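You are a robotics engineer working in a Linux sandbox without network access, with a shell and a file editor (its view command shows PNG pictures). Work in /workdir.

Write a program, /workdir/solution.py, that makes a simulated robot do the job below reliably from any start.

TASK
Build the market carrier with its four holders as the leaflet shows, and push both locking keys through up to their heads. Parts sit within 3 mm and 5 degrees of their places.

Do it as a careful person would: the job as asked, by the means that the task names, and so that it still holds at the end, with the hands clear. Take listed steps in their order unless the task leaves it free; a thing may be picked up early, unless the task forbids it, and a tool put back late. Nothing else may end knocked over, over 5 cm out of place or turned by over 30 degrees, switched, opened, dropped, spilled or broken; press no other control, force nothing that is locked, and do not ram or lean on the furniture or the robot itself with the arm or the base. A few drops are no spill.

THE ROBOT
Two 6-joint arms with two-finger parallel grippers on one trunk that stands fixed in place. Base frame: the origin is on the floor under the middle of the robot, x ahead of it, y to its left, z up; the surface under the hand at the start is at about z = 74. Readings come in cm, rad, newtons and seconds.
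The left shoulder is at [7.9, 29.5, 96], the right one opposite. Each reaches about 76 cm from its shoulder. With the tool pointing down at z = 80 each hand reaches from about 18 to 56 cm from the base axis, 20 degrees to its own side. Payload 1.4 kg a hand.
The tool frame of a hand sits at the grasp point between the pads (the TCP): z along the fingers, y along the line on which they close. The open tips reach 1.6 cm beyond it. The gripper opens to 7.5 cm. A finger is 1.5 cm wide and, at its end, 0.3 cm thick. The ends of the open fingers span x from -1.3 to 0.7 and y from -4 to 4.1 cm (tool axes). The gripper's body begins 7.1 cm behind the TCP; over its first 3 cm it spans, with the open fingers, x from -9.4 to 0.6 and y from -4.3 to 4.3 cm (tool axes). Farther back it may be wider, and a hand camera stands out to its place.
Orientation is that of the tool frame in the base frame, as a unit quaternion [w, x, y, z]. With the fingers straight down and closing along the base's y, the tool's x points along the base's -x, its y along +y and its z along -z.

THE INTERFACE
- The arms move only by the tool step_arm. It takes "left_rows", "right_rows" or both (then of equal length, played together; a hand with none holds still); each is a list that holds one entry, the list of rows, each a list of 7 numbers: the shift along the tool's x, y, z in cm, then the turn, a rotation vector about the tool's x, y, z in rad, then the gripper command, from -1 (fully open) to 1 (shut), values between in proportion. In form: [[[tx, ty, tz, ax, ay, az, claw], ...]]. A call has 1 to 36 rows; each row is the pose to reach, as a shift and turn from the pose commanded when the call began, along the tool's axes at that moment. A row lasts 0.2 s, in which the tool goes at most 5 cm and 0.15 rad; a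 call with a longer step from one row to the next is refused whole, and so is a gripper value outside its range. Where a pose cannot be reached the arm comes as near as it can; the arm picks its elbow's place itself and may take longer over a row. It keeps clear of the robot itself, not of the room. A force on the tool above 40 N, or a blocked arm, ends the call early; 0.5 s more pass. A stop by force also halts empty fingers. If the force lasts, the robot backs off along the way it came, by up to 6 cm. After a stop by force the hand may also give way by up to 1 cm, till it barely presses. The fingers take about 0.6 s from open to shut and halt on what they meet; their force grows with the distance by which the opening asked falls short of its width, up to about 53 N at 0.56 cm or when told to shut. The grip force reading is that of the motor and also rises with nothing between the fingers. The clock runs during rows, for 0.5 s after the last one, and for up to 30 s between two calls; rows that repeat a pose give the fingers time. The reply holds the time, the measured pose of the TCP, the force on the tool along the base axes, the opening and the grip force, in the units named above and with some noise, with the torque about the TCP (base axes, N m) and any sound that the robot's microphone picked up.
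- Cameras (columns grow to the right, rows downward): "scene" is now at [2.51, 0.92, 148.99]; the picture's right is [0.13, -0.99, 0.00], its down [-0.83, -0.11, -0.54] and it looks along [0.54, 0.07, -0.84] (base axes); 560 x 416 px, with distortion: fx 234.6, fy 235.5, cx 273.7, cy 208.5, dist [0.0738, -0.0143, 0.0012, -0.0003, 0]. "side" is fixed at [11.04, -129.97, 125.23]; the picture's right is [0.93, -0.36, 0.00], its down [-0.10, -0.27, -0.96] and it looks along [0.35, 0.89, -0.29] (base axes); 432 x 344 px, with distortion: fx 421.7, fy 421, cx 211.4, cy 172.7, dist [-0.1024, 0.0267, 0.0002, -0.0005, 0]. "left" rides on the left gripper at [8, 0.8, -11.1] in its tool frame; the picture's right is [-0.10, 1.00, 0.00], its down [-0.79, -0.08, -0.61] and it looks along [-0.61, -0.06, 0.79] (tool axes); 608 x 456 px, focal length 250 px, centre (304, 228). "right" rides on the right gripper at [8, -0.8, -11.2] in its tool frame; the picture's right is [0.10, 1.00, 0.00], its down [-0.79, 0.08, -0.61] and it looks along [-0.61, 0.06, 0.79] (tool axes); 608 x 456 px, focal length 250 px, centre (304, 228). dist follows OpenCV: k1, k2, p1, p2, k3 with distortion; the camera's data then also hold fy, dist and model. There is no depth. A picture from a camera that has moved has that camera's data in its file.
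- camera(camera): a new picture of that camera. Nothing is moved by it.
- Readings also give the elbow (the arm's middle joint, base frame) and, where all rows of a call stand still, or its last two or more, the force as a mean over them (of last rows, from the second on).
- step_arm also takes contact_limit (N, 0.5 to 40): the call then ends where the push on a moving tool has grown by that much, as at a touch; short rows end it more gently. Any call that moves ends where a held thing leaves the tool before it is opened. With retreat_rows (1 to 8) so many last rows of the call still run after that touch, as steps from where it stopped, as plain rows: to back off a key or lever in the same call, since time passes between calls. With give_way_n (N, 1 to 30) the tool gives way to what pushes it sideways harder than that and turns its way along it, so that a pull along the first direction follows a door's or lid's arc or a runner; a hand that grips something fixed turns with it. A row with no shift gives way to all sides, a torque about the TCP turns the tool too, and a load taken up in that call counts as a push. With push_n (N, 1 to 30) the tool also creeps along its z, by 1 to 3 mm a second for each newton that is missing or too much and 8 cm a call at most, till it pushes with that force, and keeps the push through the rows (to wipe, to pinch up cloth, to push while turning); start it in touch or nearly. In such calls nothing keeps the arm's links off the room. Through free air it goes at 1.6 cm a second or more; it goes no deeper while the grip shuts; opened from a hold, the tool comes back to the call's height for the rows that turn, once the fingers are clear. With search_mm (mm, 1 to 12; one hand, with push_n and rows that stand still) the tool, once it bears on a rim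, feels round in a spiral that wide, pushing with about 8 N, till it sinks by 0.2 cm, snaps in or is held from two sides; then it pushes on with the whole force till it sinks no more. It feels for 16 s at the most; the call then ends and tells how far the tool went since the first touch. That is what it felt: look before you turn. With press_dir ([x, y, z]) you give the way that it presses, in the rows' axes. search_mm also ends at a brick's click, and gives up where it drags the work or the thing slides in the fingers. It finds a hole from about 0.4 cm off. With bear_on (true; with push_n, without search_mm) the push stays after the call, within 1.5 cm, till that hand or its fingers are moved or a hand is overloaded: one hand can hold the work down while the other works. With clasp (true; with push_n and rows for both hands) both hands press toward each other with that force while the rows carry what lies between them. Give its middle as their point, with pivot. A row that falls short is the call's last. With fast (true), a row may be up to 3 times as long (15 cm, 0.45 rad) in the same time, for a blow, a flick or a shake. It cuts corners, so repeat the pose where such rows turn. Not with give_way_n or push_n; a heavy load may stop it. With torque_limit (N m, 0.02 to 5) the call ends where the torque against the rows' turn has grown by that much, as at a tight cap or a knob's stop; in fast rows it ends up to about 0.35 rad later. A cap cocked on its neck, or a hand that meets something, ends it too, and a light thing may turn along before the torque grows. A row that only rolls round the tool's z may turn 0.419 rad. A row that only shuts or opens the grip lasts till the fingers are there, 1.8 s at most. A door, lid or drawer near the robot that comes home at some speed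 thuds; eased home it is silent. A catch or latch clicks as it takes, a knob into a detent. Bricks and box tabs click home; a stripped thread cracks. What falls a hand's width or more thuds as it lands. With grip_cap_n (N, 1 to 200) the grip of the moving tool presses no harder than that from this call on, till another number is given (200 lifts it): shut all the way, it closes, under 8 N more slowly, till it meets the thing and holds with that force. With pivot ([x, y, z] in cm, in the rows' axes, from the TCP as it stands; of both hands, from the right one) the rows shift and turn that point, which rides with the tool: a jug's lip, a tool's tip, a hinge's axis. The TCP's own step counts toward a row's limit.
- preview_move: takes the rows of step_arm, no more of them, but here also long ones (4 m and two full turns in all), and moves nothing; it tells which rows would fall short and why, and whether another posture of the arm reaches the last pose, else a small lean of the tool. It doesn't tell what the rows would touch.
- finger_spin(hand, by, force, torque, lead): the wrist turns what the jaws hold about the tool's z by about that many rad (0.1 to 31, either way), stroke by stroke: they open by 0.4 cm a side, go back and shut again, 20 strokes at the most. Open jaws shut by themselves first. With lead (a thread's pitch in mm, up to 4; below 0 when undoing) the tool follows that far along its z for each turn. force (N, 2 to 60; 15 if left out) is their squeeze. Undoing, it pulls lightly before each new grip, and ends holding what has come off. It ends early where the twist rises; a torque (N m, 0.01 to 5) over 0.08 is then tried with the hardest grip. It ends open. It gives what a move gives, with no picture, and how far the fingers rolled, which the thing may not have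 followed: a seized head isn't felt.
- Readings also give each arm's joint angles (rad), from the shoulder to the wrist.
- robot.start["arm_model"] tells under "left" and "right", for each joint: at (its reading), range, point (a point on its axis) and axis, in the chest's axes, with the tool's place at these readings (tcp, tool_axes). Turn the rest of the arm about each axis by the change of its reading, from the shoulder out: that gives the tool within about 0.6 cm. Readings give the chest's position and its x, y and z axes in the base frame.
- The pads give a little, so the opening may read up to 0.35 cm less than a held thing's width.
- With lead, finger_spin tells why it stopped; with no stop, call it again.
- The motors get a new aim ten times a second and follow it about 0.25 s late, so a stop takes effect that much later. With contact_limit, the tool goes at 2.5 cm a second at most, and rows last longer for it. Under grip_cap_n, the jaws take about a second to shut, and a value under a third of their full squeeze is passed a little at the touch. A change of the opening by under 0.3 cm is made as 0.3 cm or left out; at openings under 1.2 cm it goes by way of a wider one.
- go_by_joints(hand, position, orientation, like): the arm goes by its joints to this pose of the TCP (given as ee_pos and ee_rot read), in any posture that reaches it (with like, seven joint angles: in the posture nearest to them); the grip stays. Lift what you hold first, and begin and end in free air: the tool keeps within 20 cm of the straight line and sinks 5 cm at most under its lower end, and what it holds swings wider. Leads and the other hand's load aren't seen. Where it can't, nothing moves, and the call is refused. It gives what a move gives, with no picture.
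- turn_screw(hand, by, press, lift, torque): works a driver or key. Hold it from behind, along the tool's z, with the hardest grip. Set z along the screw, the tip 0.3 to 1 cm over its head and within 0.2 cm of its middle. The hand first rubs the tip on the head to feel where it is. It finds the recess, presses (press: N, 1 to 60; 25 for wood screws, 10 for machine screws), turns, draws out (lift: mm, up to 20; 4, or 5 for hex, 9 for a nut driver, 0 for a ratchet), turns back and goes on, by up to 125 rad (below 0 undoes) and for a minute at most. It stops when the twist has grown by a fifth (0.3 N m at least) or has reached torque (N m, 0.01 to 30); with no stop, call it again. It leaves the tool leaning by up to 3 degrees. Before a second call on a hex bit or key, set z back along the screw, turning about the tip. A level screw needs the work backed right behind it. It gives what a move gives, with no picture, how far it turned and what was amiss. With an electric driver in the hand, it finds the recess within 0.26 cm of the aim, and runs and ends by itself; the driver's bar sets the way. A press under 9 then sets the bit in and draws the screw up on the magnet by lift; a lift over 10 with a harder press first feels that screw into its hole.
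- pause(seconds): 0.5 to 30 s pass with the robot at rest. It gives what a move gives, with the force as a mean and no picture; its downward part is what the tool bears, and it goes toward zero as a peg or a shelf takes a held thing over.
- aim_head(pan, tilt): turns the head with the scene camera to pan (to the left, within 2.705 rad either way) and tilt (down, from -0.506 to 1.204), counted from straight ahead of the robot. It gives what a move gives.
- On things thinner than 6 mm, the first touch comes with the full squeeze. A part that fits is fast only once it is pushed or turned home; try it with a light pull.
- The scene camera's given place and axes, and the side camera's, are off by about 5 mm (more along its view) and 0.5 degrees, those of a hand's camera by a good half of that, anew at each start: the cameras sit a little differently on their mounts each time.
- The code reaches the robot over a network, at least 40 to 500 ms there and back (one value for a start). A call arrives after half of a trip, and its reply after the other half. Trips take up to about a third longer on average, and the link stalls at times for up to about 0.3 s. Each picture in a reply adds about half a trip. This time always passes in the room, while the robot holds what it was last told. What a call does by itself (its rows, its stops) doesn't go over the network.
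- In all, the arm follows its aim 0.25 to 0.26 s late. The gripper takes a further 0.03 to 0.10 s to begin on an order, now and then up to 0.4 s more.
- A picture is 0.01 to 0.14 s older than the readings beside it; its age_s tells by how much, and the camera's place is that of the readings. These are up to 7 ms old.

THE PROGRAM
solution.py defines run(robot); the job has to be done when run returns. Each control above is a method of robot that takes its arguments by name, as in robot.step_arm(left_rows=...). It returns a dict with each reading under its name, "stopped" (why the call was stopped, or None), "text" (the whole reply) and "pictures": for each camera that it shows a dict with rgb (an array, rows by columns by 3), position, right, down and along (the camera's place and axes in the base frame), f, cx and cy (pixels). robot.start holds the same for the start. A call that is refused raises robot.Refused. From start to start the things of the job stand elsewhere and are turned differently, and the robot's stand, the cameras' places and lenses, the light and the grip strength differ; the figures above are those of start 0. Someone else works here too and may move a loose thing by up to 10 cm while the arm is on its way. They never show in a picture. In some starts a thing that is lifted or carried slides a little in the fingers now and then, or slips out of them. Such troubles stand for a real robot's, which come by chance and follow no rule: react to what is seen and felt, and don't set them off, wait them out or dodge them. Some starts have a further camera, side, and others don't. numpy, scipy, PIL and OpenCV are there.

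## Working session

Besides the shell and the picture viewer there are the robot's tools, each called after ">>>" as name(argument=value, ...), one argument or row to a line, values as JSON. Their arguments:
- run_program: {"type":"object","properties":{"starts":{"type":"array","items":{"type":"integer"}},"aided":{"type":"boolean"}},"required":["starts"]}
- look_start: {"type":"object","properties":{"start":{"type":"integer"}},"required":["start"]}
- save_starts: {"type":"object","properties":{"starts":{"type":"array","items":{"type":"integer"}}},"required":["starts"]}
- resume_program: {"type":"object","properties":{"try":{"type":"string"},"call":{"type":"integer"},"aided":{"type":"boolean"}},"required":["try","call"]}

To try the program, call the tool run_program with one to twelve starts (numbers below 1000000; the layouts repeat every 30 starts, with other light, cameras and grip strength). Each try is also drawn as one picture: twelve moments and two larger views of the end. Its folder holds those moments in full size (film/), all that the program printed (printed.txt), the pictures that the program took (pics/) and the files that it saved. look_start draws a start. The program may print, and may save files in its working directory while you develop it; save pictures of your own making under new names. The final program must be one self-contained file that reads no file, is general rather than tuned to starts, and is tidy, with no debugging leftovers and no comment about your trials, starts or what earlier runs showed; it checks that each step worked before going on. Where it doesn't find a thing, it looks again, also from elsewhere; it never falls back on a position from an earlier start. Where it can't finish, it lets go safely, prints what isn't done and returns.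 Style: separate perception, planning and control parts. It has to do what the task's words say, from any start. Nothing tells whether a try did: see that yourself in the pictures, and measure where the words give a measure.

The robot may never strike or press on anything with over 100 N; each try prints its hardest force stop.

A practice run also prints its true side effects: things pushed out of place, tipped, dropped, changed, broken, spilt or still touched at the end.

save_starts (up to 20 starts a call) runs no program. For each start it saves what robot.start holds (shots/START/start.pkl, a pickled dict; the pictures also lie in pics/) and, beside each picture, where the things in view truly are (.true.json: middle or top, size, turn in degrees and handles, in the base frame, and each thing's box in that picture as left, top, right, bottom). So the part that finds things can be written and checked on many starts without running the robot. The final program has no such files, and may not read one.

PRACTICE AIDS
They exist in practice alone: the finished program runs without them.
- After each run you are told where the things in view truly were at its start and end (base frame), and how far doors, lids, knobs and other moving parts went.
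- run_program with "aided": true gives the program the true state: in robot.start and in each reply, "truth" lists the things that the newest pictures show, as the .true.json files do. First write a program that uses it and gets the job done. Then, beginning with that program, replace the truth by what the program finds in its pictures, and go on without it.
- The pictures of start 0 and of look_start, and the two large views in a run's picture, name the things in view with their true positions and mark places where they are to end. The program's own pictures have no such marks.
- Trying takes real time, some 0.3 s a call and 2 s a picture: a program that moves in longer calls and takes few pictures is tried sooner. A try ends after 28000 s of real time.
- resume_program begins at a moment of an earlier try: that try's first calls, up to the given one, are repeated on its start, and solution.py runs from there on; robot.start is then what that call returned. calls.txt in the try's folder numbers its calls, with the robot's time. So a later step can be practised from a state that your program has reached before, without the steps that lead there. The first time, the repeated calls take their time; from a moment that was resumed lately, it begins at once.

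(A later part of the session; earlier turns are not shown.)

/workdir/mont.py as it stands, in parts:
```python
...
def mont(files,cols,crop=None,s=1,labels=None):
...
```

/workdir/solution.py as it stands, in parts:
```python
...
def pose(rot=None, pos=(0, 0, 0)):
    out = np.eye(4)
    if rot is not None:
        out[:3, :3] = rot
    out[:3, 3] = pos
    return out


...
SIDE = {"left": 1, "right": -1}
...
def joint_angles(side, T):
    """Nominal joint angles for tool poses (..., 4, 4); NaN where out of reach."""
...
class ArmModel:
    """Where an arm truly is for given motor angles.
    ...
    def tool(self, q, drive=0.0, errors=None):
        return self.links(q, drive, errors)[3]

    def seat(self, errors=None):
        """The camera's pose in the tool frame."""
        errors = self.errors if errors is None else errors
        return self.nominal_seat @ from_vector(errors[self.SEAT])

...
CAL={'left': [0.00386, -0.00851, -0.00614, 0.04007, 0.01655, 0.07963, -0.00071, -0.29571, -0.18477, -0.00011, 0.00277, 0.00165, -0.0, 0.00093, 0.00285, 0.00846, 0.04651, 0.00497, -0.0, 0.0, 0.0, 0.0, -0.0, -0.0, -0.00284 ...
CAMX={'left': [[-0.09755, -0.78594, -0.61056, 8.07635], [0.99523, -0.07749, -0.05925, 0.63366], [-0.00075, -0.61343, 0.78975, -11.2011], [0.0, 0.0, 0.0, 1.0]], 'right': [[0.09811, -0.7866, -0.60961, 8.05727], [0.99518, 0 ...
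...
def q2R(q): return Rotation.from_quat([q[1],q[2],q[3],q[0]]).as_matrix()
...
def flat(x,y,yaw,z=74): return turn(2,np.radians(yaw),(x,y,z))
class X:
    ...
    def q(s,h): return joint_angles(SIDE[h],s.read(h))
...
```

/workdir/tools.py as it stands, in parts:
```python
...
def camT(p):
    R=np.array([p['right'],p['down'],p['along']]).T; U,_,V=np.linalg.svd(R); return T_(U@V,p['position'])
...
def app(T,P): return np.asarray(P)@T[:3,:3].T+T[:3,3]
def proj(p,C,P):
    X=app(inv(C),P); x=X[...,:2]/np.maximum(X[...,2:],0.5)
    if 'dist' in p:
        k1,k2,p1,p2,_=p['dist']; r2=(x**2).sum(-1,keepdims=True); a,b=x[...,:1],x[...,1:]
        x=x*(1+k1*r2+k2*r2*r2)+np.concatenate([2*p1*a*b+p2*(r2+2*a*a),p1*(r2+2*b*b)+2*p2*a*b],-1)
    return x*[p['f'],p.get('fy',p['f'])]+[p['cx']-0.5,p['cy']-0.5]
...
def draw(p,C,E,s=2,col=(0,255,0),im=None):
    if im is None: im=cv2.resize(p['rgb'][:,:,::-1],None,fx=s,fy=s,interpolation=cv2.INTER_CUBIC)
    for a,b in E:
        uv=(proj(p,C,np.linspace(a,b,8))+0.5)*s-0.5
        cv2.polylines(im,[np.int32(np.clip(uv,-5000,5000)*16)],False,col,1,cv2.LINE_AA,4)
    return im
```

```bash
cd /workdir; cat src/e0_collision.py; cat exp_base.py; cat main0.py; cat mkexp.sh
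```

```text
# ======================================================================================
# Planning: clearances and paths
# ======================================================================================

def span(x0, x1, y0, y1, z0, z1):
    """A box as (pose, half sizes) from its bounds."""
    low, high = np.array([x0, y0, z0], float), np.array([x1, y1, z1], float)
    return pose(pos=(low + high) / 2), (high - low) / 2


TRUNK = [span(-16, 16.2, -42.5, 42.5, 79, 85.7), span(-5, 4, -4.5, 4.5, 85, 160),
         span(0, 12.5, 24, 36, 85, 101), span(0, 12.5, -36, -24, 85, 101)]
LIMB_BOXES = [[span(-5, 5, -5, 5, 0, 31.5)], [span(-10.5, -1.5, -4.6, 4.6, -3, 29)],
              [span(-10.5, 4, -4, 4, -3, 11.5)],
              [span(-9.6, 1, -6.5, 6.5, -11, -4), span(-4, 1, -5.3, 5.3, -4, 1.7),
               span(-7.6, -1.2, -3.2, 3.2, -17, -11), span(-1.2, 11.2, -2.2, 2.2, -14.4, -10)]]


class Obstacles:
    """Oriented boxes, and the gaps that moving spheres keep from them."""

    def __init__(self, boxes):
        self.to_box = inverse(np.array([T for T, _ in boxes])).astype(np.float32)
        self.half = np.array([half for _, half in boxes], np.float32)

    def gaps(self, T, spheres, reach=4.0):
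        """Least gap, at most reach, of spheres that ride on each of the poses T (n, 4, 4)."""
        T, spheres = T.astype(np.float32), spheres.astype(np.float32)
        middle = (spheres[:, :3].min(0) + spheres[:, :3].max(0)) / 2
        extent = (np.linalg.norm(spheres[:, :3] - middle, axis=1) + spheres[:, 3]).max()
        local = np.abs(apply(self.to_box, apply(T, middle)))
        box, at = np.nonzero(np.linalg.norm(np.maximum(local - self.half[:, None], 0), axis=2) < extent + reach)
        out = np.full(len(T), reach)
        for i in range(0, len(box), 2000):
            b, a = box[i:i + 2000], at[i:i + 2000]
            rel = self.to_box[b] @ T[a]
            over = np.abs(rel[:, :3, :3] @ spheres[:, :3].T + rel[:, :3, 3:]) - self.half[b][:, :, None]
            gap = np.sqrt((np.maximum(over, 0) ** 2).sum(1)) + np.minimum(over.max(1), 0) - spheres[:, 3]
            np.minimum.at(out, a, gap.min(1))
        return out


def grown(spheres, by):
    return spheres + (0, 0, 0, by)


class Space:
    """The room that one arm has to move in, with its fingers' gap and what it carries."""

    PALM_MARGIN, LIMB_MARGIN, ROBOT_MARGIN = 0.4, 0.8, 1.2

    def __init__(self, model, boxes, robot_boxes, gap, load=None):
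        self.model = model
        self.things = Obstacles(boxes)
        self.robot = Obstacles(robot_boxes)
        hand = hand_spheres(gap)
        self.fingers = hand[:2 * len(FINGER)]
        self.fingers[self.fingers[:, 2] < -4, 3] += self.PALM_MARGIN / 2
        self.load = load

    def hand_gaps(self, tools, reach=4.0):
        """Gaps of the hand alone at tool poses (n, 4, 4)."""
        return np.minimum(self.things.gaps(tools, self.fingers, reach),
                          self.things.gaps(tools, grown(PALM, self.PALM_MARGIN), reach))

    def body_gaps(self, links, reach=4.0):
        """Gaps of the arm's limbs to the things, and of the whole arm to the robot."""
        gaps = [self.things.gaps(T, grown(s, self.LIMB_MARGIN), reach) for T, s in zip(links, LIMB_SPHERES)]
        outer = LIMB_SPHERES[1:] + [np.vstack([PALM, self.fingers[::4]])]
        gaps += [self.robot.gaps(T, grown(s, self.ROBOT_MARGIN), reach) for T, s in zip(links[1:], outer)]
        own_arm = Obstacles(LIMB_BOXES[0])
        gaps.append(own_arm.gaps(inverse(links[0]) @ links[3], grown(outer[-1], 0.5), reach))
        return np.min(gaps, 0)

    def gaps(self, q, reach=4.0, with_load=True):
        """Least gap of arm, hand and load at motor angles (n, 6); negative where out of reach."""
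        q = np.atleast_2d(q)
        out = np.full(len(q), -1.0)
        valid = limit_margin(q) > 0
        if valid.any():
            links = self.model.links(q[valid])
            gaps = [self.hand_gaps(links[3], reach), self.body_gaps(links, reach)]
            if with_load and self.load is not None:
                gaps += [self.things.gaps(links[3], self.load, reach), self.robot.gaps(links[3], self.load, reach)]
                gaps += [Obstacles(b).gaps(inverse(T) @ links[3], self.load, reach)
                         for T, b in zip(links[:2], LIMB_BOXES)]
            out[valid] = np.min(gaps, 0)
        return out


LEVERS = np.array([55.0, 55.0, 45.0, 28.0, 22.0, 14.0])


def travel(a, b):
    """About how far (cm) the hand's outermost points go between two postures."""
    return np.linalg.norm((np.asarray(b) - a) * LEVERS, axis=-1)


def between(a, b, step):
    return np.linspace(a, b, int(travel(a, b) / step) + 2)


def find_path(space, start, goal, rng, margin=2.2, tries=500):
    """Postures from start to goal joined by clear straight joint moves, or None.

    The gap asked for grows from what either end has up to the margin.
    """
    end_gaps = np.minimum(space.gaps(np.array([start, goal])), margin) - 0.15

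    def clear_part(a, b):
        q = between(a, b, 1.6)
        wanted = np.minimum(margin, np.minimum(end_gaps[0] + 0.12 * travel(start, q),
                                               end_gaps[1] + 0.12 * travel(goal, q)))
        bad = np.flatnonzero((space.gaps(q, margin + 0.1) < wanted) | (limit_margin(q) <= 0))
        bad = bad[bad > 0]
        return (q[bad[0] - 1], False) if len(bad) else (b, True)

    def grow(tree, target, limit):
        near = int(np.argmin(travel(np.array([q for q, _ in tree]), target)))
        origin = tree[near][0]
        aim = origin + (target - origin) * min(1.0, limit / max(travel(origin, target), 1e-6))
        reached, whole = clear_part(origin, aim)
        if whole or travel(origin, reached) > 1.0:
            tree.append((reached, near))
            return reached, whole
        return None, False

    def branch(tree):
        out, i = [], len(tree) - 1
        while i is not None:
            out.append(tree[i][0])
            i = tree[i][1]
        return out

    if clear_part(start, goal)[1]:
        return [start, goal]
    trees = [(start, None)], [(goal, None)]
    raised = np.array([0, -0.3, -0.1, -0.1, 0, 0])
    for n in range(tries):
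        a, b = trees[n % 2], trees[1 - n % 2]
        middle = start + (goal - start) * rng.uniform(-0.1, 1.1) + raised
        target = np.clip(middle + rng.normal(size=6) * (0.25 + n / 300), Q_LOW + 0.05, Q_HIGH - 0.05)
        new, _ = grow(a, target, 22.0)
        if new is not None and grow(b, new, np.inf)[1]:
            path = branch(trees[0])[::-1] + branch(trees[1])[1:]
            break
    else:
        return None
    for _ in range(30):
        i, j = np.sort(rng.integers(0, len(path) - 1, 2))
        a = path[i] + (path[i + 1] - path[i]) * rng.uniform()
        b = path[j] + (path[j + 1] - path[j]) * rng.uniform()
        if j > i and clear_part(a, b)[1]:
            path = path[:i + 1] + [a, b] + path[j + 1:]
    short = [path[0]]
    while len(path) > 1:
        k = next((k for k in range(len(path) - 1, 1, -1) if clear_part(path[0], path[k])[1]), 1)
        path = path[k:]
        short.append(path[0])
    return short


import pickle,time
np.set_printoptions(suppress=True,linewidth=170,precision=2)
def q2R(q): return Rotation.from_quat([q[1],q[2],q[3],q[0]]).as_matrix()
def toolR(yaw,pitch,roll=0,P=(0,0,0)): return pose(pos=P)@turn(2,np.radians(yaw))@turn(1,-np.radians(pitch))@TOOL_DOWN@turn(2,np.radians(roll))
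FRIC=np.array([6,17,17,13,10,10])*1e-3
def flat(x,y,yaw,z=74): return turn(2,np.radians(yaw),(x,y,z))
class X:
    def __init__(s,robot):
        s.robot=robot; s.r=robot.start; s.log=[]; s.rng=np.random.default_rng(0); s.M={}; s.trace=[]
        for h in SIDE:
            y=np.array(CAL[h]); m=ArmModel(h,np.array(CAMX[h])); m.errors=np.r_[y[36:42],y[:6],y[12:18],y[24:30],y[6:12]]; s.M[h]=m
        s.cmd={h:s.read(h) for h in SIDE}; s.gap={h:7.5 for h in SIDE}; s.load={h:None for h in SIDE}
        s.things={}
        def add(n,x,y,yaw,size,z=74): s.things[n]=(flat(x,y,yaw,z+size[2]/2),np.array(size)/2)
        add('floor',41.5,7.9,-93,(27.4,21.6,1.8)); add('rack',35.5,-22,0,(31,24,2.3)); add('bar',25.6,6.5,-90,(28.6,3.4,1.6))
        for i,y in enumerate((-13.1,-17.3,-21.5)): add('div%d'%i,37.8,y,0,(21.2,.8,4.8),75)
        add('cross',37.8,-25.7,0,(21.4,.8,4),75); add('card',23,-19.4,-90,(6,.4,5),75.4)
        add('up0',54.5,-29.1,101,(1.4,4.6,22.7)); add('up1',50.9,-40.3,-132,(1.4,4.6,22.7))
        add('key0',19,14.1,-51,(4.8,1.6,1.8)); add('key1',19.3,22.3,97,(4.8,1.6,1.8))
        for i,a in enumerate([(26.5,27.8,-94),(25.5,47.7,55),(23.5,37.5,110),(69.3,42.9,-99)]): add('block%d'%i,*a,(5.3,4.4,3.2))
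        for i,a in enumerate([(36.7,29.1,0),(37.4,44.7,11),(48.4,29.4,-4),(50,42,-5)]): add('holder%d'%i,*a,(8.1,9.6,15.8))
        s.room=[span(0,100,-60,80,60,74),span(0,100,68,80,60,200),span(20,100,-70,-46,60,200),(turn(1,np.radians(40),(69,13,82)),np.array([3,22,17]))]
    def read(s,h): return pose(q2R(s.r[h+'_ee_rot']),s.r[h+'_ee_pos'])
    def q(s,h): return joint_angles(SIDE[h],s.read(h))
    def qc(s,h): return joint_angles(SIDE[h],s.cmd[h])
    def T(s,h): return s.M[h].tool(s.q(h))
    def space(s,h,skip=(),gap=None):
        o=OTHER[h]; rb=TRUNK+[(T@B,hf) for T,bs in zip(s.M[o].links(s.q(o)),LIMB_BOXES) for B,hf in bs]
        return Space(s.M[h],s.room+[b for n,b in s.things.items() if n not in skip],rb,min(max(s.gap[h],0),7.5) if gap is None else gap,s.load[h])
    def play(s,h,Q,**kw):
        Ts=[s.cmd[h]]
        for T in link_poses(SIDE[h],np.array(Q))[3]:
            d,a=separation(Ts[-1],T); n=int(max(d/4.8,a/.145))+1; A=Ts[-1]
            Ts+=[blend(A,T,(k+1)/n) for k in range(n)]
        Ts=Ts[1:]
        for i in range(0,len(Ts),36):
            rows=[[*map(float,to_vector(inverse(s.cmd[h])@T)),float(np.clip(1-s.gap[h]/3.75,-1,1))] for T in Ts[i:i+36]]
            s.r=s.robot.step_arm(**{h+'_rows':[rows]},**kw); s.cmd[h]=Ts[i:i+36][-1]
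            n=s.notes()
            if n: print('NOTE',n)
            if s.r['stopped'] or any('reach' in k for k in n): s.cmd[h]=s.read(h); return False
        return True
    def notes(s): return {k:v for k,v in s.r.items() if isinstance(v,str) and k!='text'}
    def follow(s,h,path,step=3.5,**kw):
        Q=np.vstack([between(a,b,step)[1:] for a,b in zip(path,path[1:])]); V=np.diff(np.vstack([path[0],Q]),axis=0)
        Q=Q+FRIC*np.tanh(V/.001)
        return s.play(h,np.clip(np.vstack([Q,Q[-1:]]),Q_LOW,Q_HIGH),**kw)
    def go(s,h,T):
        q=s.M[h].solve(T) if np.ndim(T)==2 else T; sp=s.space(h); g=sp.gaps(q)[0]
        if g<0.3: print('blocked goal',g,q); return False
        t=time.time(); path=find_path(sp,s.q(h),q,s.rng)
        if path is None: print('no path'); return False
        ok=s.follow(h,path); s.trace.append(('go',h,q,s.q(h),s.qc(h))); return ok
    def line(s,h,T,step=1.0,**kw):
        A=s.T(h); d,a=separation(A,T); n=int(max(d,a*15)/step)+1
        Q=s.M[h].solve(np.array([blend(A,T,k/n) for k in range(n+1)]))
        ok=s.follow(h,Q,9,**kw); s.trace.append(('line',h,Q[-1],s.q(h),s.qc(h))); return ok
    def settle(s,h,T,n=4,tol=.15):
        g=s.M[h].solve(T)
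        for k in range(n):
            d,a=separation(T,s.T(h))
            if d<tol and a<.012: break
            e=g-s.q(h); c=np.where(np.abs(e)>.002,g+FRIC*np.sign(e),g)
            again=(np.sign(e)==np.sign(s.qc(h)-s.q(h)))&(np.abs(e)>.002)&(np.abs(s.qc(h)-s.q(h))>FRIC*.7)
            c=np.where(again,s.qc(h)+e,c); s.play(h,[c,c]); s.trace.append(('settle',h,g,s.q(h),s.qc(h)))
        print('  settled',k,s.T(h)[:3,3]-T[:3,3],np.degrees(separation(T,s.T(h))[1]).round(2))
    def grip(s,h,gap,**kw):
        s.gap[h]=gap; s.play(h,[s.qc(h)]*(3 if not kw else 6),**kw); print('grip',s.r[h+'_finger_gap'],s.r[h+'_grip_force'])
    def snap(s,c,tag=''):
        r=s.robot.camera(camera=c); p=r['pictures'][c]
        s.log.append(dict(cam=c,tag=tag,pic=p,r={k:v for k,v in s.r.items() if k not in('pictures','text')},truth=r.get('truth'),cmd=dict(s.cmd)))
    def save(s): pickle.dump(s.log,open('log.pkl','wb')); pickle.dump(s.trace,open('trace.pkl','wb'))
    def view(s,h,P,d,dist,skip=()):
        """posture whose camera sees P from direction d"""
        d=unit(d); n=1500; w=unit(np.c_[s.rng.uniform(-.35,.35,n),s.rng.uniform(-.6,-.25,n),np.ones(n)]); Ts=[]
        for k in range(n):
            dd=unit(d+s.rng.normal(size=3)*.12); ax=np.cross(w[k],-dd); R=Rotation.from_rotvec(unit(ax)*np.arccos(w[k]@-dd)).as_matrix()@Rotation.from_rotvec(w[k]*s.rng.uniform(-np.pi,np.pi)).as_matrix()
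            Ts.append(pose(R,np.array(P)+dd*dist)@inverse(s.M[h].seat()))
        Q=s.M[h].solve(np.array(Ts)); Q=Q[limit_margin(Q)>.08]
        if not len(Q): return None
        g=s.space(h).gaps(Q,2.5); 
        return Q[g.argmax()] if g.max()>1.2 else None
    def look(s,h,P,d,dist,tag):
        for k in (1,1.2,1.45):
            q=s.view(h,P,d,dist*k)
            if q is not None and s.go(h,q): s.snap(h,tag); return True
        print('no view',tag,d)
    def park(s,h): s.go(h,np.array([0,-.6,1.9,.7,1.57,0]))
    def pick(s,h,name,T,gap,up=6,cap=None):
        s.gap[h]=gap; A=shift(0,0,up)@T
        print('pick',name,s.space(h,[name]).gaps(s.M[h].solve(np.array([A,shift(0,0,up/2)@T,T]))))
        assert s.go(h,A); s.settle(h,A,2); s.snap(h,name+' pre'); s.line(h,shift(0,0,3)@T); s.settle(h,shift(0,0,3)@T,3); s.line(h,T); s.settle(h,T); s.snap(h,name+' at')
        s.grip(h,0,**({'grip_cap_n':cap} if cap else {})); s.snap(h,name+' held'); s.T0=s.T(h)
        B,hf=s.things.pop(name); s.held=(name,B,hf); pts=np.array(list(itertools.product(*[np.linspace(-a,a,int(a)+2) for a in hf])))
        s.load[h]=np.c_[apply(inverse(s.T0)@B,pts),np.full(len(pts),.2)]
        s.line(h,shift(0,0,up)@s.T0); s.snap(h,name+' lift')
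    def putback(s,h,gap,up=6):
        s.go(h,shift(0,0,up)@s.T0); s.line(h,shift(0,0,1)@s.T0); s.settle(h,shift(0,0,1)@s.T0); s.line(h,s.T0,.4); s.grip(h,gap); s.load[h]=None
        s.line(h,shift(0,0,up)@s.T(h)); s.things[s.held[0]]=s.held[1:]
    def inspect(s,h,Tw,Pw,dirs,dist,tag):
        """Tw: where the hand goes; Pw: list of points, dirs: directions, in the world as it was at the pick"""
        assert s.go(h,Tw); D=s.T(h)@inverse(s.T0); o=OTHER[h]; s.gap[o]=0; s.snap(h,tag+' own')
        s.things['held']=(D@s.held[1],s.held[2])
        for P,d in zip(Pw,dirs): s.look(o,apply(D,P),D[:3,:3]@np.array(d,float),dist,tag)
        s.park(o); del s.things['held']
def run(robot):
  x=X(robot)
  try:
    x.gap['left']=x.gap['right']=0
    x.park('left'); x.park('right'); x.snap('scene','parked')
    for d in [(-1,0,.5),(-1,-1,.5),(0,-1,.3),(0,-1,1),(-1,0,2),(0,0,1),(-.3,-1,.1)]: x.look('left',(36.7,29.1,83),d,21,'holder')
    for d in [(0,-1,.3),(-1,-1,1),(0,0,1),(.5,-1,.25)]: x.look('left',(26.5,27.8,76),d,13,'block')
    for d in [(0,0,1),(1,-.2,.5),(1,-1,.4)]: x.look('left',(19.3,22.3,75),d,15,'key')
    for d in [(0,0,1),(.4,-1,.3),(1,.5,.7)]: x.look('left',(19,14.1,75),d,15,'key')
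    for y in (18,6.5,-5): x.look('left',(25.6,y,75.6),(0,0,1),15,'bar')
    x.park('left')
    for z,dz in ((76,.5),(94,.2)):
        for d in [(-1,0,dz),(-.3,1,dz),(-1,1,dz*2)]: x.look('right',(54.5,-29.1,z),d,15,'upright')
    for d in [(-1,0,1),(0,1,.7),(0,0,1),(0,-1,.6)]: x.look('right',(38,-20,78),d,20,'rack')
    for d in [(1,0,1),(0,1,.7),(0,0,1)]: x.look('right',(23,-19.4,78),d,14,'card')
  finally: x.save()
(cat src/a_geometry.py src/b_arm.py src/e0_collision.py; grep -E '^(CAL|CAMX)=' cal0.py; cat exp_base.py main0.py) > solution.py
```

>>> run_program(
  starts=[2],
  aided=true,
)

```text
start 2: the program ran to its end; ended at 210 s after 72 calls; force stops 0; side effects: none; picture: runs/011_start2/film.png
truly, at the start (base frame, cm): carrier floor middle [41.5, 7.9, 74.9], turned -93.0 degrees; long divider middle [37.8, -13.1, 77.4], turned 0.0 degrees; long divider middle [37.8, -17.3, 77.4], turned 0.0 degrees; long divider middle [37.8, -21.5, 77.4], turned 0.0 degrees; cross divider middle [37.8, -25.7, 77.0], turned 0.0 degrees; carrier upright middle [54.5, -29.1, 85.3], turned 101.0 degrees; locking key middle [19.0, 14.1, 74.9], turned -51.0 degrees; carrier upright middle [50.9, -40.3, 85.3], turned -132.0 degrees; locking key middle [19.3, 22.3, 74.9], turned 97.0 degrees; handle bar middle [25.6, 6.5, 74.8], turned -90.0 degrees; stall card middle [23.0, -19.4, 77.9], turned -90.0 degrees; seat block middle [69.3, 42.9, 75.6], turned -99.0 degrees; market holder middle [37.4, 44.7, 81.9], turned 11.0 degrees; seat block middle [26.5, 27.8, 75.6], turned -94.0 degrees; market holder middle [36.7, 29.1, 81.9], turned 0.0 degrees; seat block middle [25.5, 47.7, 75.6], turned 55.0 degrees
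truly, at the end (base frame, cm): carrier floor middle [41.5, 7.9, 74.9], turned -93.0 degrees; long divider middle [37.8, -13.1, 77.4], turned 0.0 degrees; long divider middle [37.8, -17.3, 77.4], turned 0.0 degrees; long divider middle [37.8, -21.5, 77.4], turned 0.0 degrees; cross divider middle [37.8, -25.7, 77.0], turned 0.0 degrees; carrier upright middle [54.5, -29.1, 85.3], turned 101.0 degrees; locking key middle [19.0, 14.1, 74.9], turned -51.0 degrees; carrier upright middle [50.9, -40.3, 85.3], turned -132.0 degrees; locking key middle [19.3, 22.3, 74.9], turned 97.0 degrees; handle bar middle [25.6, 6.5, 74.8], turned -90.0 degrees; stall card middle [23.0, -19.4, 77.9], turned -90.0 degrees; seat block middle [69.3, 42.9, 75.6], turned -99.0 degrees; market holder middle [37.4, 44.7, 81.9], turned 11.0 degrees; seat block middle [26.5, 27.8, 75.6], turned -94.0 degrees; market holder middle [36.7, 29.1, 81.9], turned 0.0 degrees; seat block middle [25.5, 47.7, 75.6], turned 55.0 degrees
no view block (0.5, -1, 0.25)
```

```bash
cd /workdir; cat tools.py ed.py mont.py up.py room.py; python3 -c "
import pickle
L=pickle.load(open('runs/011_start2/log.pkl','rb'))
for i,e in enumerate(L): print(i,e['cam'],e['tag'],e['pic']['position'])
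"; cat runs/011_start2/printed.txt
```

```text
import pickle,cv2,numpy as np
from kin import *
from mont import mont
from scipy.ndimage import map_coordinates
from scipy.optimize import least_squares
np.set_printoptions(suppress=True,linewidth=170,precision=3)
def camT(p):
    R=np.array([p['right'],p['down'],p['along']]).T; U,_,V=np.linalg.svd(R); return T_(U@V,p['position'])
def expT(x): return T_(Rot.from_rotvec(x[3:]).as_matrix(),x[:3])
def logT(T): return np.r_[T[:3,3],Rot.from_matrix(T[:3,:3]).as_rotvec()]
def app(T,P): return np.asarray(P)@T[:3,:3].T+T[:3,3]
def proj(p,C,P):
    X=app(inv(C),P); x=X[...,:2]/np.maximum(X[...,2:],0.5)
    if 'dist' in p:
        k1,k2,p1,p2,_=p['dist']; r2=(x**2).sum(-1,keepdims=True); a,b=x[...,:1],x[...,1:]
        x=x*(1+k1*r2+k2*r2*r2)+np.concatenate([2*p1*a*b+p2*(r2+2*a*a),p1*(r2+2*b*b)+2*p2*a*b],-1)
    return x*[p['f'],p.get('fy',p['f'])]+[p['cx']-0.5,p['cy']-0.5]
def rectify(p,C,T,x0,x1,y0,y1,s):
    X,Y=np.meshgrid(np.arange(x0,x1,1/s),np.arange(y1,y0,-1/s))
    uv=proj(p,C,app(T,np.stack([X,Y,0*X],-1))).astype(np.float32)
    return cv2.remap(p['rgb'][:,:,::-1],uv[...,0],uv[...,1],cv2.INTER_CUBIC)
def grid(im,x0,x1,y0,y1,s,step=1):
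    im=im.copy(); o=im.copy()
    for x in np.arange(np.ceil(x0),x1,step):
        cv2.line(o,(int(round((x-x0)*s)),0),(int(round((x-x0)*s)),im.shape[0]),(0,255,0),1); cv2.putText(im,'%g'%x,(int((x-x0)*s)+1,10),0,0.35,(0,255,255))
    for y in np.arange(np.ceil(y0),y1,step):
        cv2.line(o,(0,int(round((y1-y)*s))),(im.shape[1],int(round((y1-y)*s))),(0,255,0),1); cv2.putText(im,'%g'%y,(0,int((y1-y)*s)-1),0,0.35,(0,255,255))
    return cv2.addWeighted(im,0.8,o,0.2,0)
def rect(cx,cy,w,h,z):
    P=[(cx-w/2,cy-h/2,z),(cx+w/2,cy-h/2,z),(cx+w/2,cy+h/2,z),(cx-w/2,cy+h/2,z)]
    return [(P[i],P[(i+1)%4]) for i in range(4)]
def draw(p,C,E,s=2,col=(0,255,0),im=None):
    if im is None: im=cv2.resize(p['rgb'][:,:,::-1],None,fx=s,fy=s,interpolation=cv2.INTER_CUBIC)
    for a,b in E:
        uv=(proj(p,C,np.linspace(a,b,8))+0.5)*s-0.5
        cv2.polylines(im,[np.int32(np.clip(uv,-5000,5000)*16)],False,col,1,cv2.LINE_AA,4)
    return im
from tools import *
def samples(E,step=0.5):
    P=[];D=[];I=[]
    for i,(a,b) in enumerate(E):
        a,b=np.array(a,float),np.array(b,float); l=np.linalg.norm(b-a); n=max(1,int(l/step))
        t=(np.arange(n)+.5)/n; t=0.5+(t-.5)*max(0,(l-0.2))/l
        P.append(a+t[:,None]*(b-a)); D.append(np.tile((b-a)/l,(n,1))); I.append(np.full(n,i))
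    return np.vstack(P),np.vstack(D),np.concatenate(I)
def prep(p):
    if 'F' not in p:
        p['F']=p['rgb'].astype(np.float32)
        m=np.zeros(p['rgb'].shape[:2],np.uint8)
        if 'dist' not in p:
            cv2.fillPoly(m,[np.int32([(240,190),(256,200),(256,300),(355,300),(355,190),(385,190),(520,320),(520,456),(100,456),(100,320)])],1)
        p['M']=m
    return p
def uvn(p,C,P,D):
    uv=proj(p,C,P); t=proj(p,C,P+0.05*D)-uv; t/=np.linalg.norm(t,axis=1,keepdims=True)+1e-9
    return uv,np.stack([-t[:,1],t[:,0]],1)
def inside(p,uv,m=3):
    h,w=p['M'].shape; k=(uv[:,0]>m)&(uv[:,0]<w-1-m)&(uv[:,1]>m)&(uv[:,1]<h-1-m)
    k[k]=p['M'][np.int32(uv[k,1]),np.int32(uv[k,0])]==0; return k
def omaps(p,sig):
    g=cv2.GaussianBlur(p['F'],(0,0),1.0); L=np.log(g+12)
    gx=cv2.Sobel(L,cv2.CV_32F,1,0)/8; gy=cv2.Sobel(L,cv2.CV_32F,0,1)/8
    M=[]
    for k in range(8):
        a=k*np.pi/8; al=np.linalg.norm(gx*np.cos(a)+gy*np.sin(a),axis=2); ac=np.linalg.norm(-gx*np.sin(a)+gy*np.cos(a),axis=2)
        e=np.clip((al-1.5*ac-0.02)/0.08,0,1).astype(np.float32)
        d=cv2.distanceTransform((e<0.5).astype(np.uint8),cv2.DIST_L2,3)
        M.append(np.exp(-.5*(d/sig)**2))
    return np.array(M)
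def score(p,M,C,P,D):
    uv,n=uvn(p,C,P,D); k=inside(p,uv); b=np.int32(np.round(np.arctan2(n[k,1],n[k,0])/(np.pi/8)))%8
    return (M[b,np.int32(uv[k,1]+.5),np.int32(uv[k,0]+.5)]-0.3).sum()
def measure(p,uv,n,R):
    s=np.arange(-R-2,R+2.01,0.5); t=np.stack([n[:,1],-n[:,0]],1); pr=0
    for o in (-1.5,-.5,.5,1.5):
        X=(uv[:,None]+s[None,:,None]*n[:,None]+o*t[:,None]).astype(np.float32)
        pr=pr+cv2.remap(p['F'],X[...,0],X[...,1],cv2.INTER_CUBIC,borderMode=cv2.BORDER_REPLICATE)/4
    g=np.linalg.norm(pr[:,2:]-pr[:,:-2],axis=2); s=s[1:-1]
    rel=g/(pr[:,1:-1].mean(2)+15)
    pk=np.zeros_like(g,bool); pk[:,1:-1]=(g[:,1:-1]>g[:,:-2])&(g[:,1:-1]>=g[:,2:])
    sc=np.where(pk&(np.abs(s)<=R),np.minimum(rel,0.25)*np.exp(-.5*(s/(0.6*R))**2),0); j=np.clip(sc.argmax(1),1,len(s)-2); i=np.arange(len(j))
    a,b,c=g[i,j-1],g[i,j],g[i,j+1]
    d=s[j]+0.25*(a-c)/np.minimum(a-2*b+c,-1e-6)
    return d,np.where(sc.max(1)>0,np.clip((rel[i,j]-0.04)/0.12,0,1),0)
def fitcam(p,C,P,D,Rs=(6,4,3,2,2)):
    for R in Rs:
        uv,n=uvn(p,C,P,D); k=inside(p,uv); d,w=measure(p,uv[k],n[k],R); tg=((uv[k]*n[k]).sum(1)+d)
        f=lambda x:w*((proj(p,C@expT(x),P[k])*n[k]).sum(1)-tg)
        o=least_squares(f,np.zeros(6),loss='cauchy',f_scale=R/5); C=C@expT(o.x)
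    r=o.fun[w>.5]; return C,np.median(np.abs(r)),(np.abs(r)<.7).sum(),k.sum(),np.linalg.inv(o.jac.T@o.jac)
def floorE(g):
    E=rect(0,0,27.4,21.6,0)
    for sx in(-1,1):
        for sy in(-1,1): E+=rect(sx*g[0],sy*g[1],g[2],g[3],0)
        E+=rect(sx*g[4],0,g[5],g[6],0)
    for y in(-1,0,1): E+=rect(0,y*g[7],g[8],g[9],0)
    return E
import sys,cv2,numpy as np
def mont(files,cols,crop=None,s=1,labels=None):
    ims=[]
    for i,f in enumerate(files):
        im=cv2.imread(f) if isinstance(f,str) else f
        if crop: im=im[crop[1]:crop[3],crop[0]:crop[2]]
        im=cv2.resize(im,None,fx=s,fy=s,interpolation=cv2.INTER_CUBIC if s>=1 else cv2.INTER_AREA)
        if labels: cv2.putText(im,str(labels[i]),(5,18),0,0.6,(0,255,255),2)
        ims.append(im)
    h=max(i.shape[0] for i in ims); w=max(i.shape[1] for i in ims)
    ims=[cv2.copyMakeBorder(i,0,h-i.shape[0],0,w-i.shape[1],0) for i in ims]
    while len(ims)%cols: ims.append(np.zeros_like(ims[0]))
    return np.vstack([np.hstack(ims[i:i+cols]) for i in range(0,len(ims),cols)])
import sys,cv2
# up.py in out x0 y0 x1 y1 scale
im=cv2.imread(sys.argv[1]); x0,y0,x1,y1=map(int,sys.argv[3:7]); s=float(sys.argv[7])
c=cv2.resize(im[y0:y1,x0:x1],None,fx=s,fy=s,interpolation=cv2.INTER_CUBIC)
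cv2.imwrite(sys.argv[2],c)
from tools import *
import json,glob
def ray(p,u,v,C=None):
    C=camT(p) if C is None else C
    K=np.array([[p['f'],0,p['cx']-.5],[0,p.get('fy',p['f']),p['cy']-.5],[0,0,1]])
    x=cv2.undistortPoints(np.array([[[u,v]]],float),K,np.array(p.get('dist',[0.]*5)))[0,0]
    return C[:3,3],C[:3,:3]@np.r_[x,1]
def hit(p,u,v,k,val,C=None):
    o,d=ray(p,u,v,C); return o+d*(val-o[k])/d[k]
if __name__=='__main__':
    L=pickle.load(open('runs/006_start2/log.pkl','rb'))
    p=L[56]['pic']
    for z in (85,85.5,86): print(z,hit(p,60+326/3,20+402/3,2,z),hit(p,60+180/3,20+628/3,2,z),hit(L[0]['pic'],60+(1800-1440)/1.6,20+418/1.6,2,z))
    print(hit(p,60+326/3,20+447/3,0,16.5))
    ims=[]
    for s in [3,9,14,12,20,26]:
        p=pickle.load(open(f'shots/{s}/start.pkl','rb'))['pictures']['scene']
        ims.append(grid(rectify(p,camT(p),T_(Rz(-np.pi/2),(0,0,74)),-80,80,10,110,3.4),-80,80,10,110,3.4,10))
    cv2.imwrite('v/a.png',mont(ims,3))
0 scene parked [  1.94   0.5  148.37]
1 left holder [20.25 30.44 96.3 ]
2 left holder [26.71 13.15 93.03]
3 left holder [36.86  8.69 87.46]
4 left holder [36.33 11.95 95.05]
5 left holder [ 28.78  30.38 102.1 ]
6 left holder [ 36.82  23.63 102.95]
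7 left holder [28.61  9.65 87.48]
8 left block [21.69 16.78 81.2 ]
9 left block [21.88 18.75 85.06]
10 left block [24.91 29.16 88.6 ]
11 left key [22.66 25.85 87.83]
12 left key [32.38 17.22 84.51]
13 left key [28.21  4.62 83.96]
14 left key [19.05 17.05 88.69]
15 left key [25.96 -4.11 85.13]
16 left key [29.96 16.92 82.35]
17 left bar [24.97 20.55 89.72]
18 left bar [22.9   4.85 90.78]
19 left bar [26.3  -8.09 90.9 ]
20 right upright [ 42.68 -29.14  85.3 ]
21 right upright [ 47.83 -18.55  84.55]
22 right upright [ 46.79 -20.63  85.25]
23 right upright [ 40.73 -28.95  99.28]
24 right upright [ 48.67 -15.74  97.71]
25 right upright [ 43.4  -20.65  99.65]
26 right rack [ 26.31 -19.83  94.8 ]
27 right rack [35.45 -7.72 94.12]
28 right rack [ 37.48 -18.41  98.66]
29 right rack [ 34.11 -35.3   91.28]
30 right card [ 32.72 -17.84  88.79]
31 right card [ 22.38 -10.94  89.22]
32 right card [ 22.65 -22.77  91.7 ]
no view block (0.5, -1, 0.25)
```

```bash
cd /workdir; python3 -c "
from tools import *
L=pickle.load(open('runs/011_start2/log.pkl','rb'))
ims=[L[i]['pic']['rgb'][:330,110:500,::-1].copy() for i in range(1,8)]+[L[0]['pic']['rgb'][:330,60:450,::-1].copy()]
cv2.imwrite('v/a.png',mont(ims,4,s=1.15,labels=[1,2,3,4,5,6,7,0]))
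"
```

```text
(no output)
```

View /workdir/v/a.png

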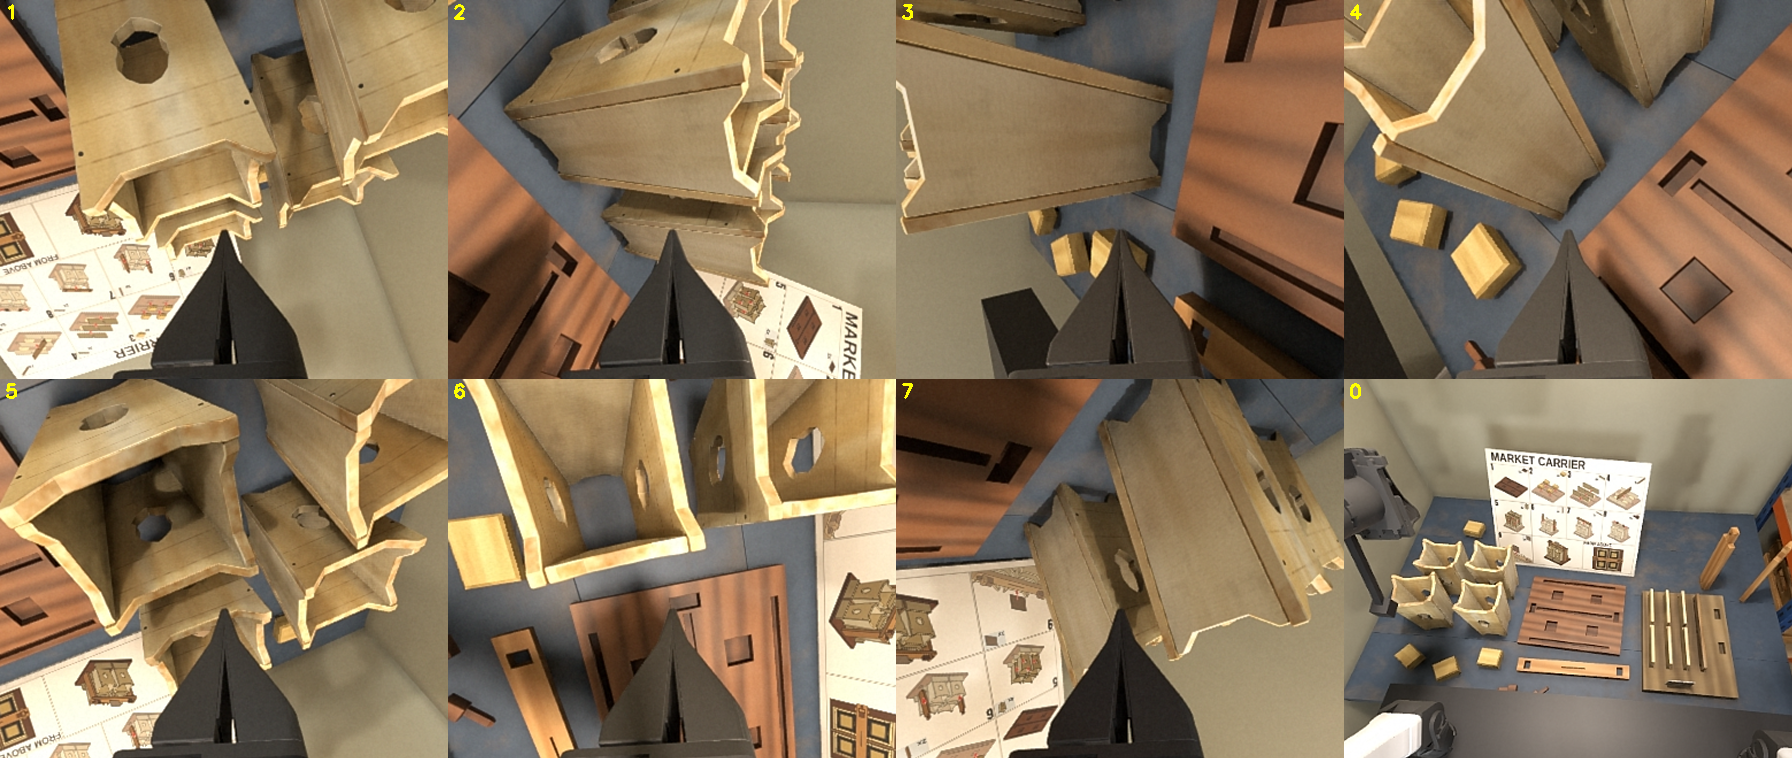

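```bash
cd /workdir; cat > sv.py <<'E'
from tools import *
import solution as S
def load(run):
    L=pickle.load(open(f'runs/{run}/log.pkl','rb'))
    M={}
    for h in S.SIDE:
        y=np.array(S.CAL[h]); m=S.ArmModel(h,np.array(S.CAMX[h])); m.errors=np.r_[y[36:42],y[:6],y[12:18],y[24:30],y[6:12]]; M[h]=m
    for e in L:
        e['T']={}
        for h in S.SIDE:
            R=S.pose(S.q2R(e['r'][h+'_ee_rot']),e['r'][h+'_ee_pos']); q=S.joint_angles(S.SIDE[h],R); qc=S.joint_angles(S.SIDE[h],e['cmd'][h])
            e['T'][h]=M[h].tool(q,np.sign(qc-q))
        h=e['cam']
        e['C']=camT(e['pic']) if h=='scene' else e['T'][h]@M[h].seat()
    return L,M
def box(c,s):
    c=np.array(c,float); s=np.array(s)/2; E=[]
    for k in range(3):
        for a in(-1,1):
            for b in(-1,1):
                p=np.zeros(3); p[(k+1)%3]=a; p[(k+2)%3]=b; q=p.copy(); p[k]=-1; q[k]=1; E.append((c+p*s,c+q*s))
    return E
def mv(T,E): return [(app(T,a),app(T,b)) for a,b in E]
def crop(e,P,E=(),half=60,s=4,C=None):
    C=e['C'] if C is None else C
    u,v=proj(e['pic'],C,np.array(P,float)); im=draw(e['pic'],C,E,s)
    im=cv2.copyMakeBorder(im,half*s*2,half*s*2,half*s*2,half*s*2,0)
    x,y=int(u*s)+half*s,int(v*s)+half*s
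    return im[y:y+2*half*s,x:x+2*half*s]
E
cp solution.py sol_survey.py; sed -i 's/import solution as S/import sol_survey as S/' sv.py
python3 -c "
from sv import *
L,M=load('011_start2')
B=S.flat(26.5,27.8,-94)
ims=[crop(L[i],(26.5,27.8,75.6),[],80,3) for i in (8,9,10)]
ims+=[crop(L[i],(26.5,27.8,75.6),mv(B,box((0,0,1.6),(5.3,4.4,3.2))),80,3) for i in (8,9,10)]
cv2.imwrite('v/a.png',mont(ims,3))
"
```

```text
(no output)
```

View /workdir/v/a.png

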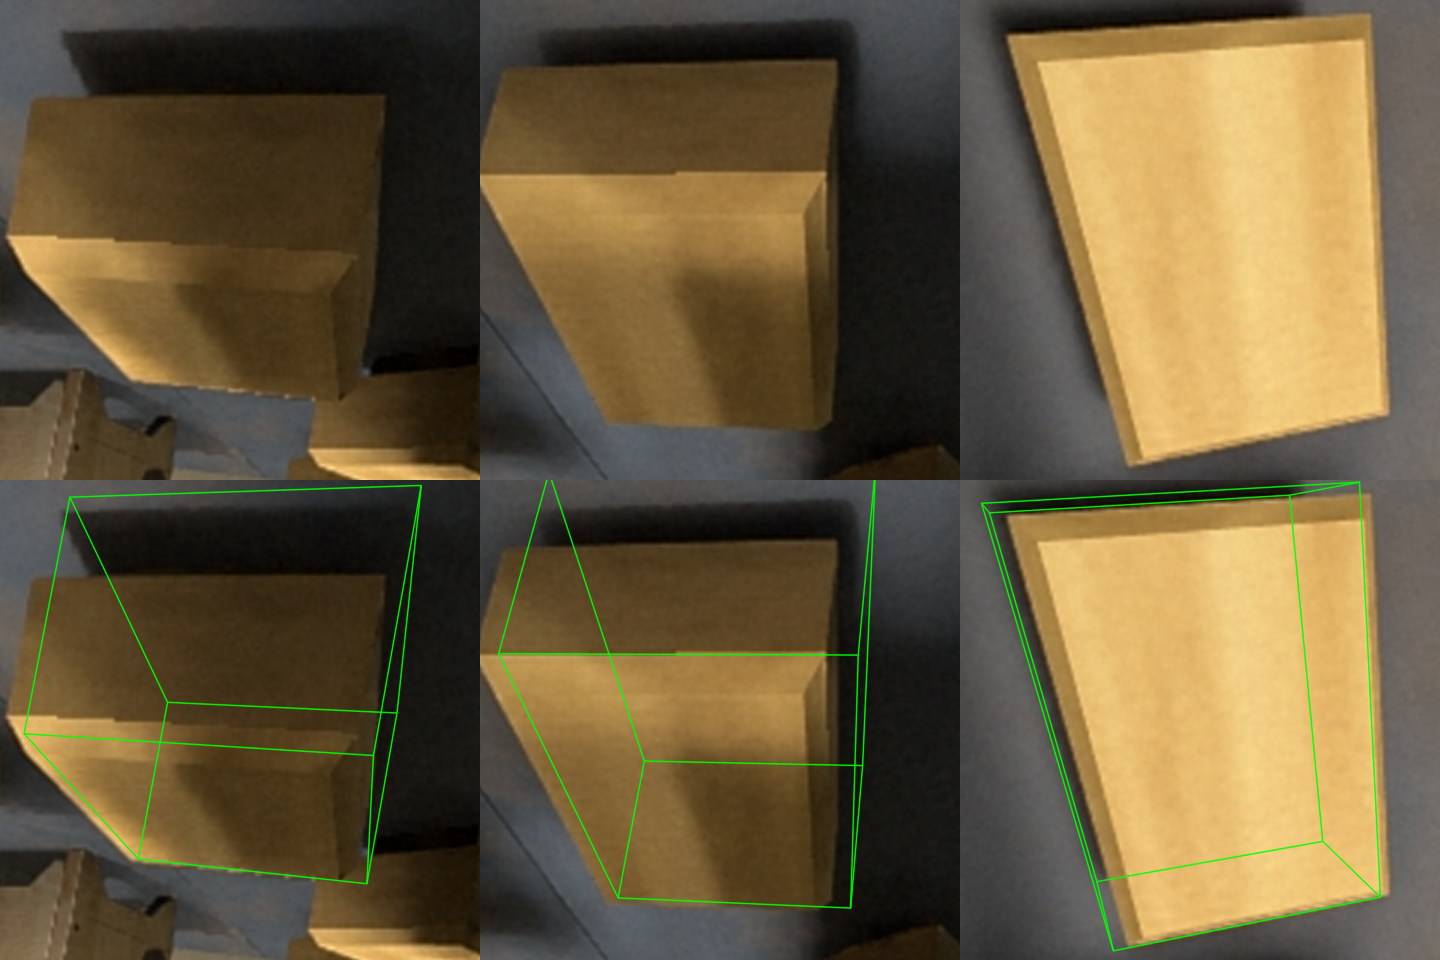

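```bash
cd /workdir; python3 -c "
from sv import *
L,M=load('011_start2')
ims=[crop(L[i],(19.3,22.3,74.9),[],55,4) for i in (11,12,13)]
ims+=[crop(L[i],(19,14.1,74.9),[],55,4) for i in (14,15,16)]
cv2.imwrite('v/a.png',mont(ims,3))
ims=[crop(L[i],(54.5,-29.1,76),[],75,3) for i in (20,21,22)]
ims+=[crop(L[i],(54.5,-29.1,94),[],75,3) for i in (23,24,25)]
cv2.imwrite('v/b.png',mont(ims,3))
"
```

```text
(no output)
```

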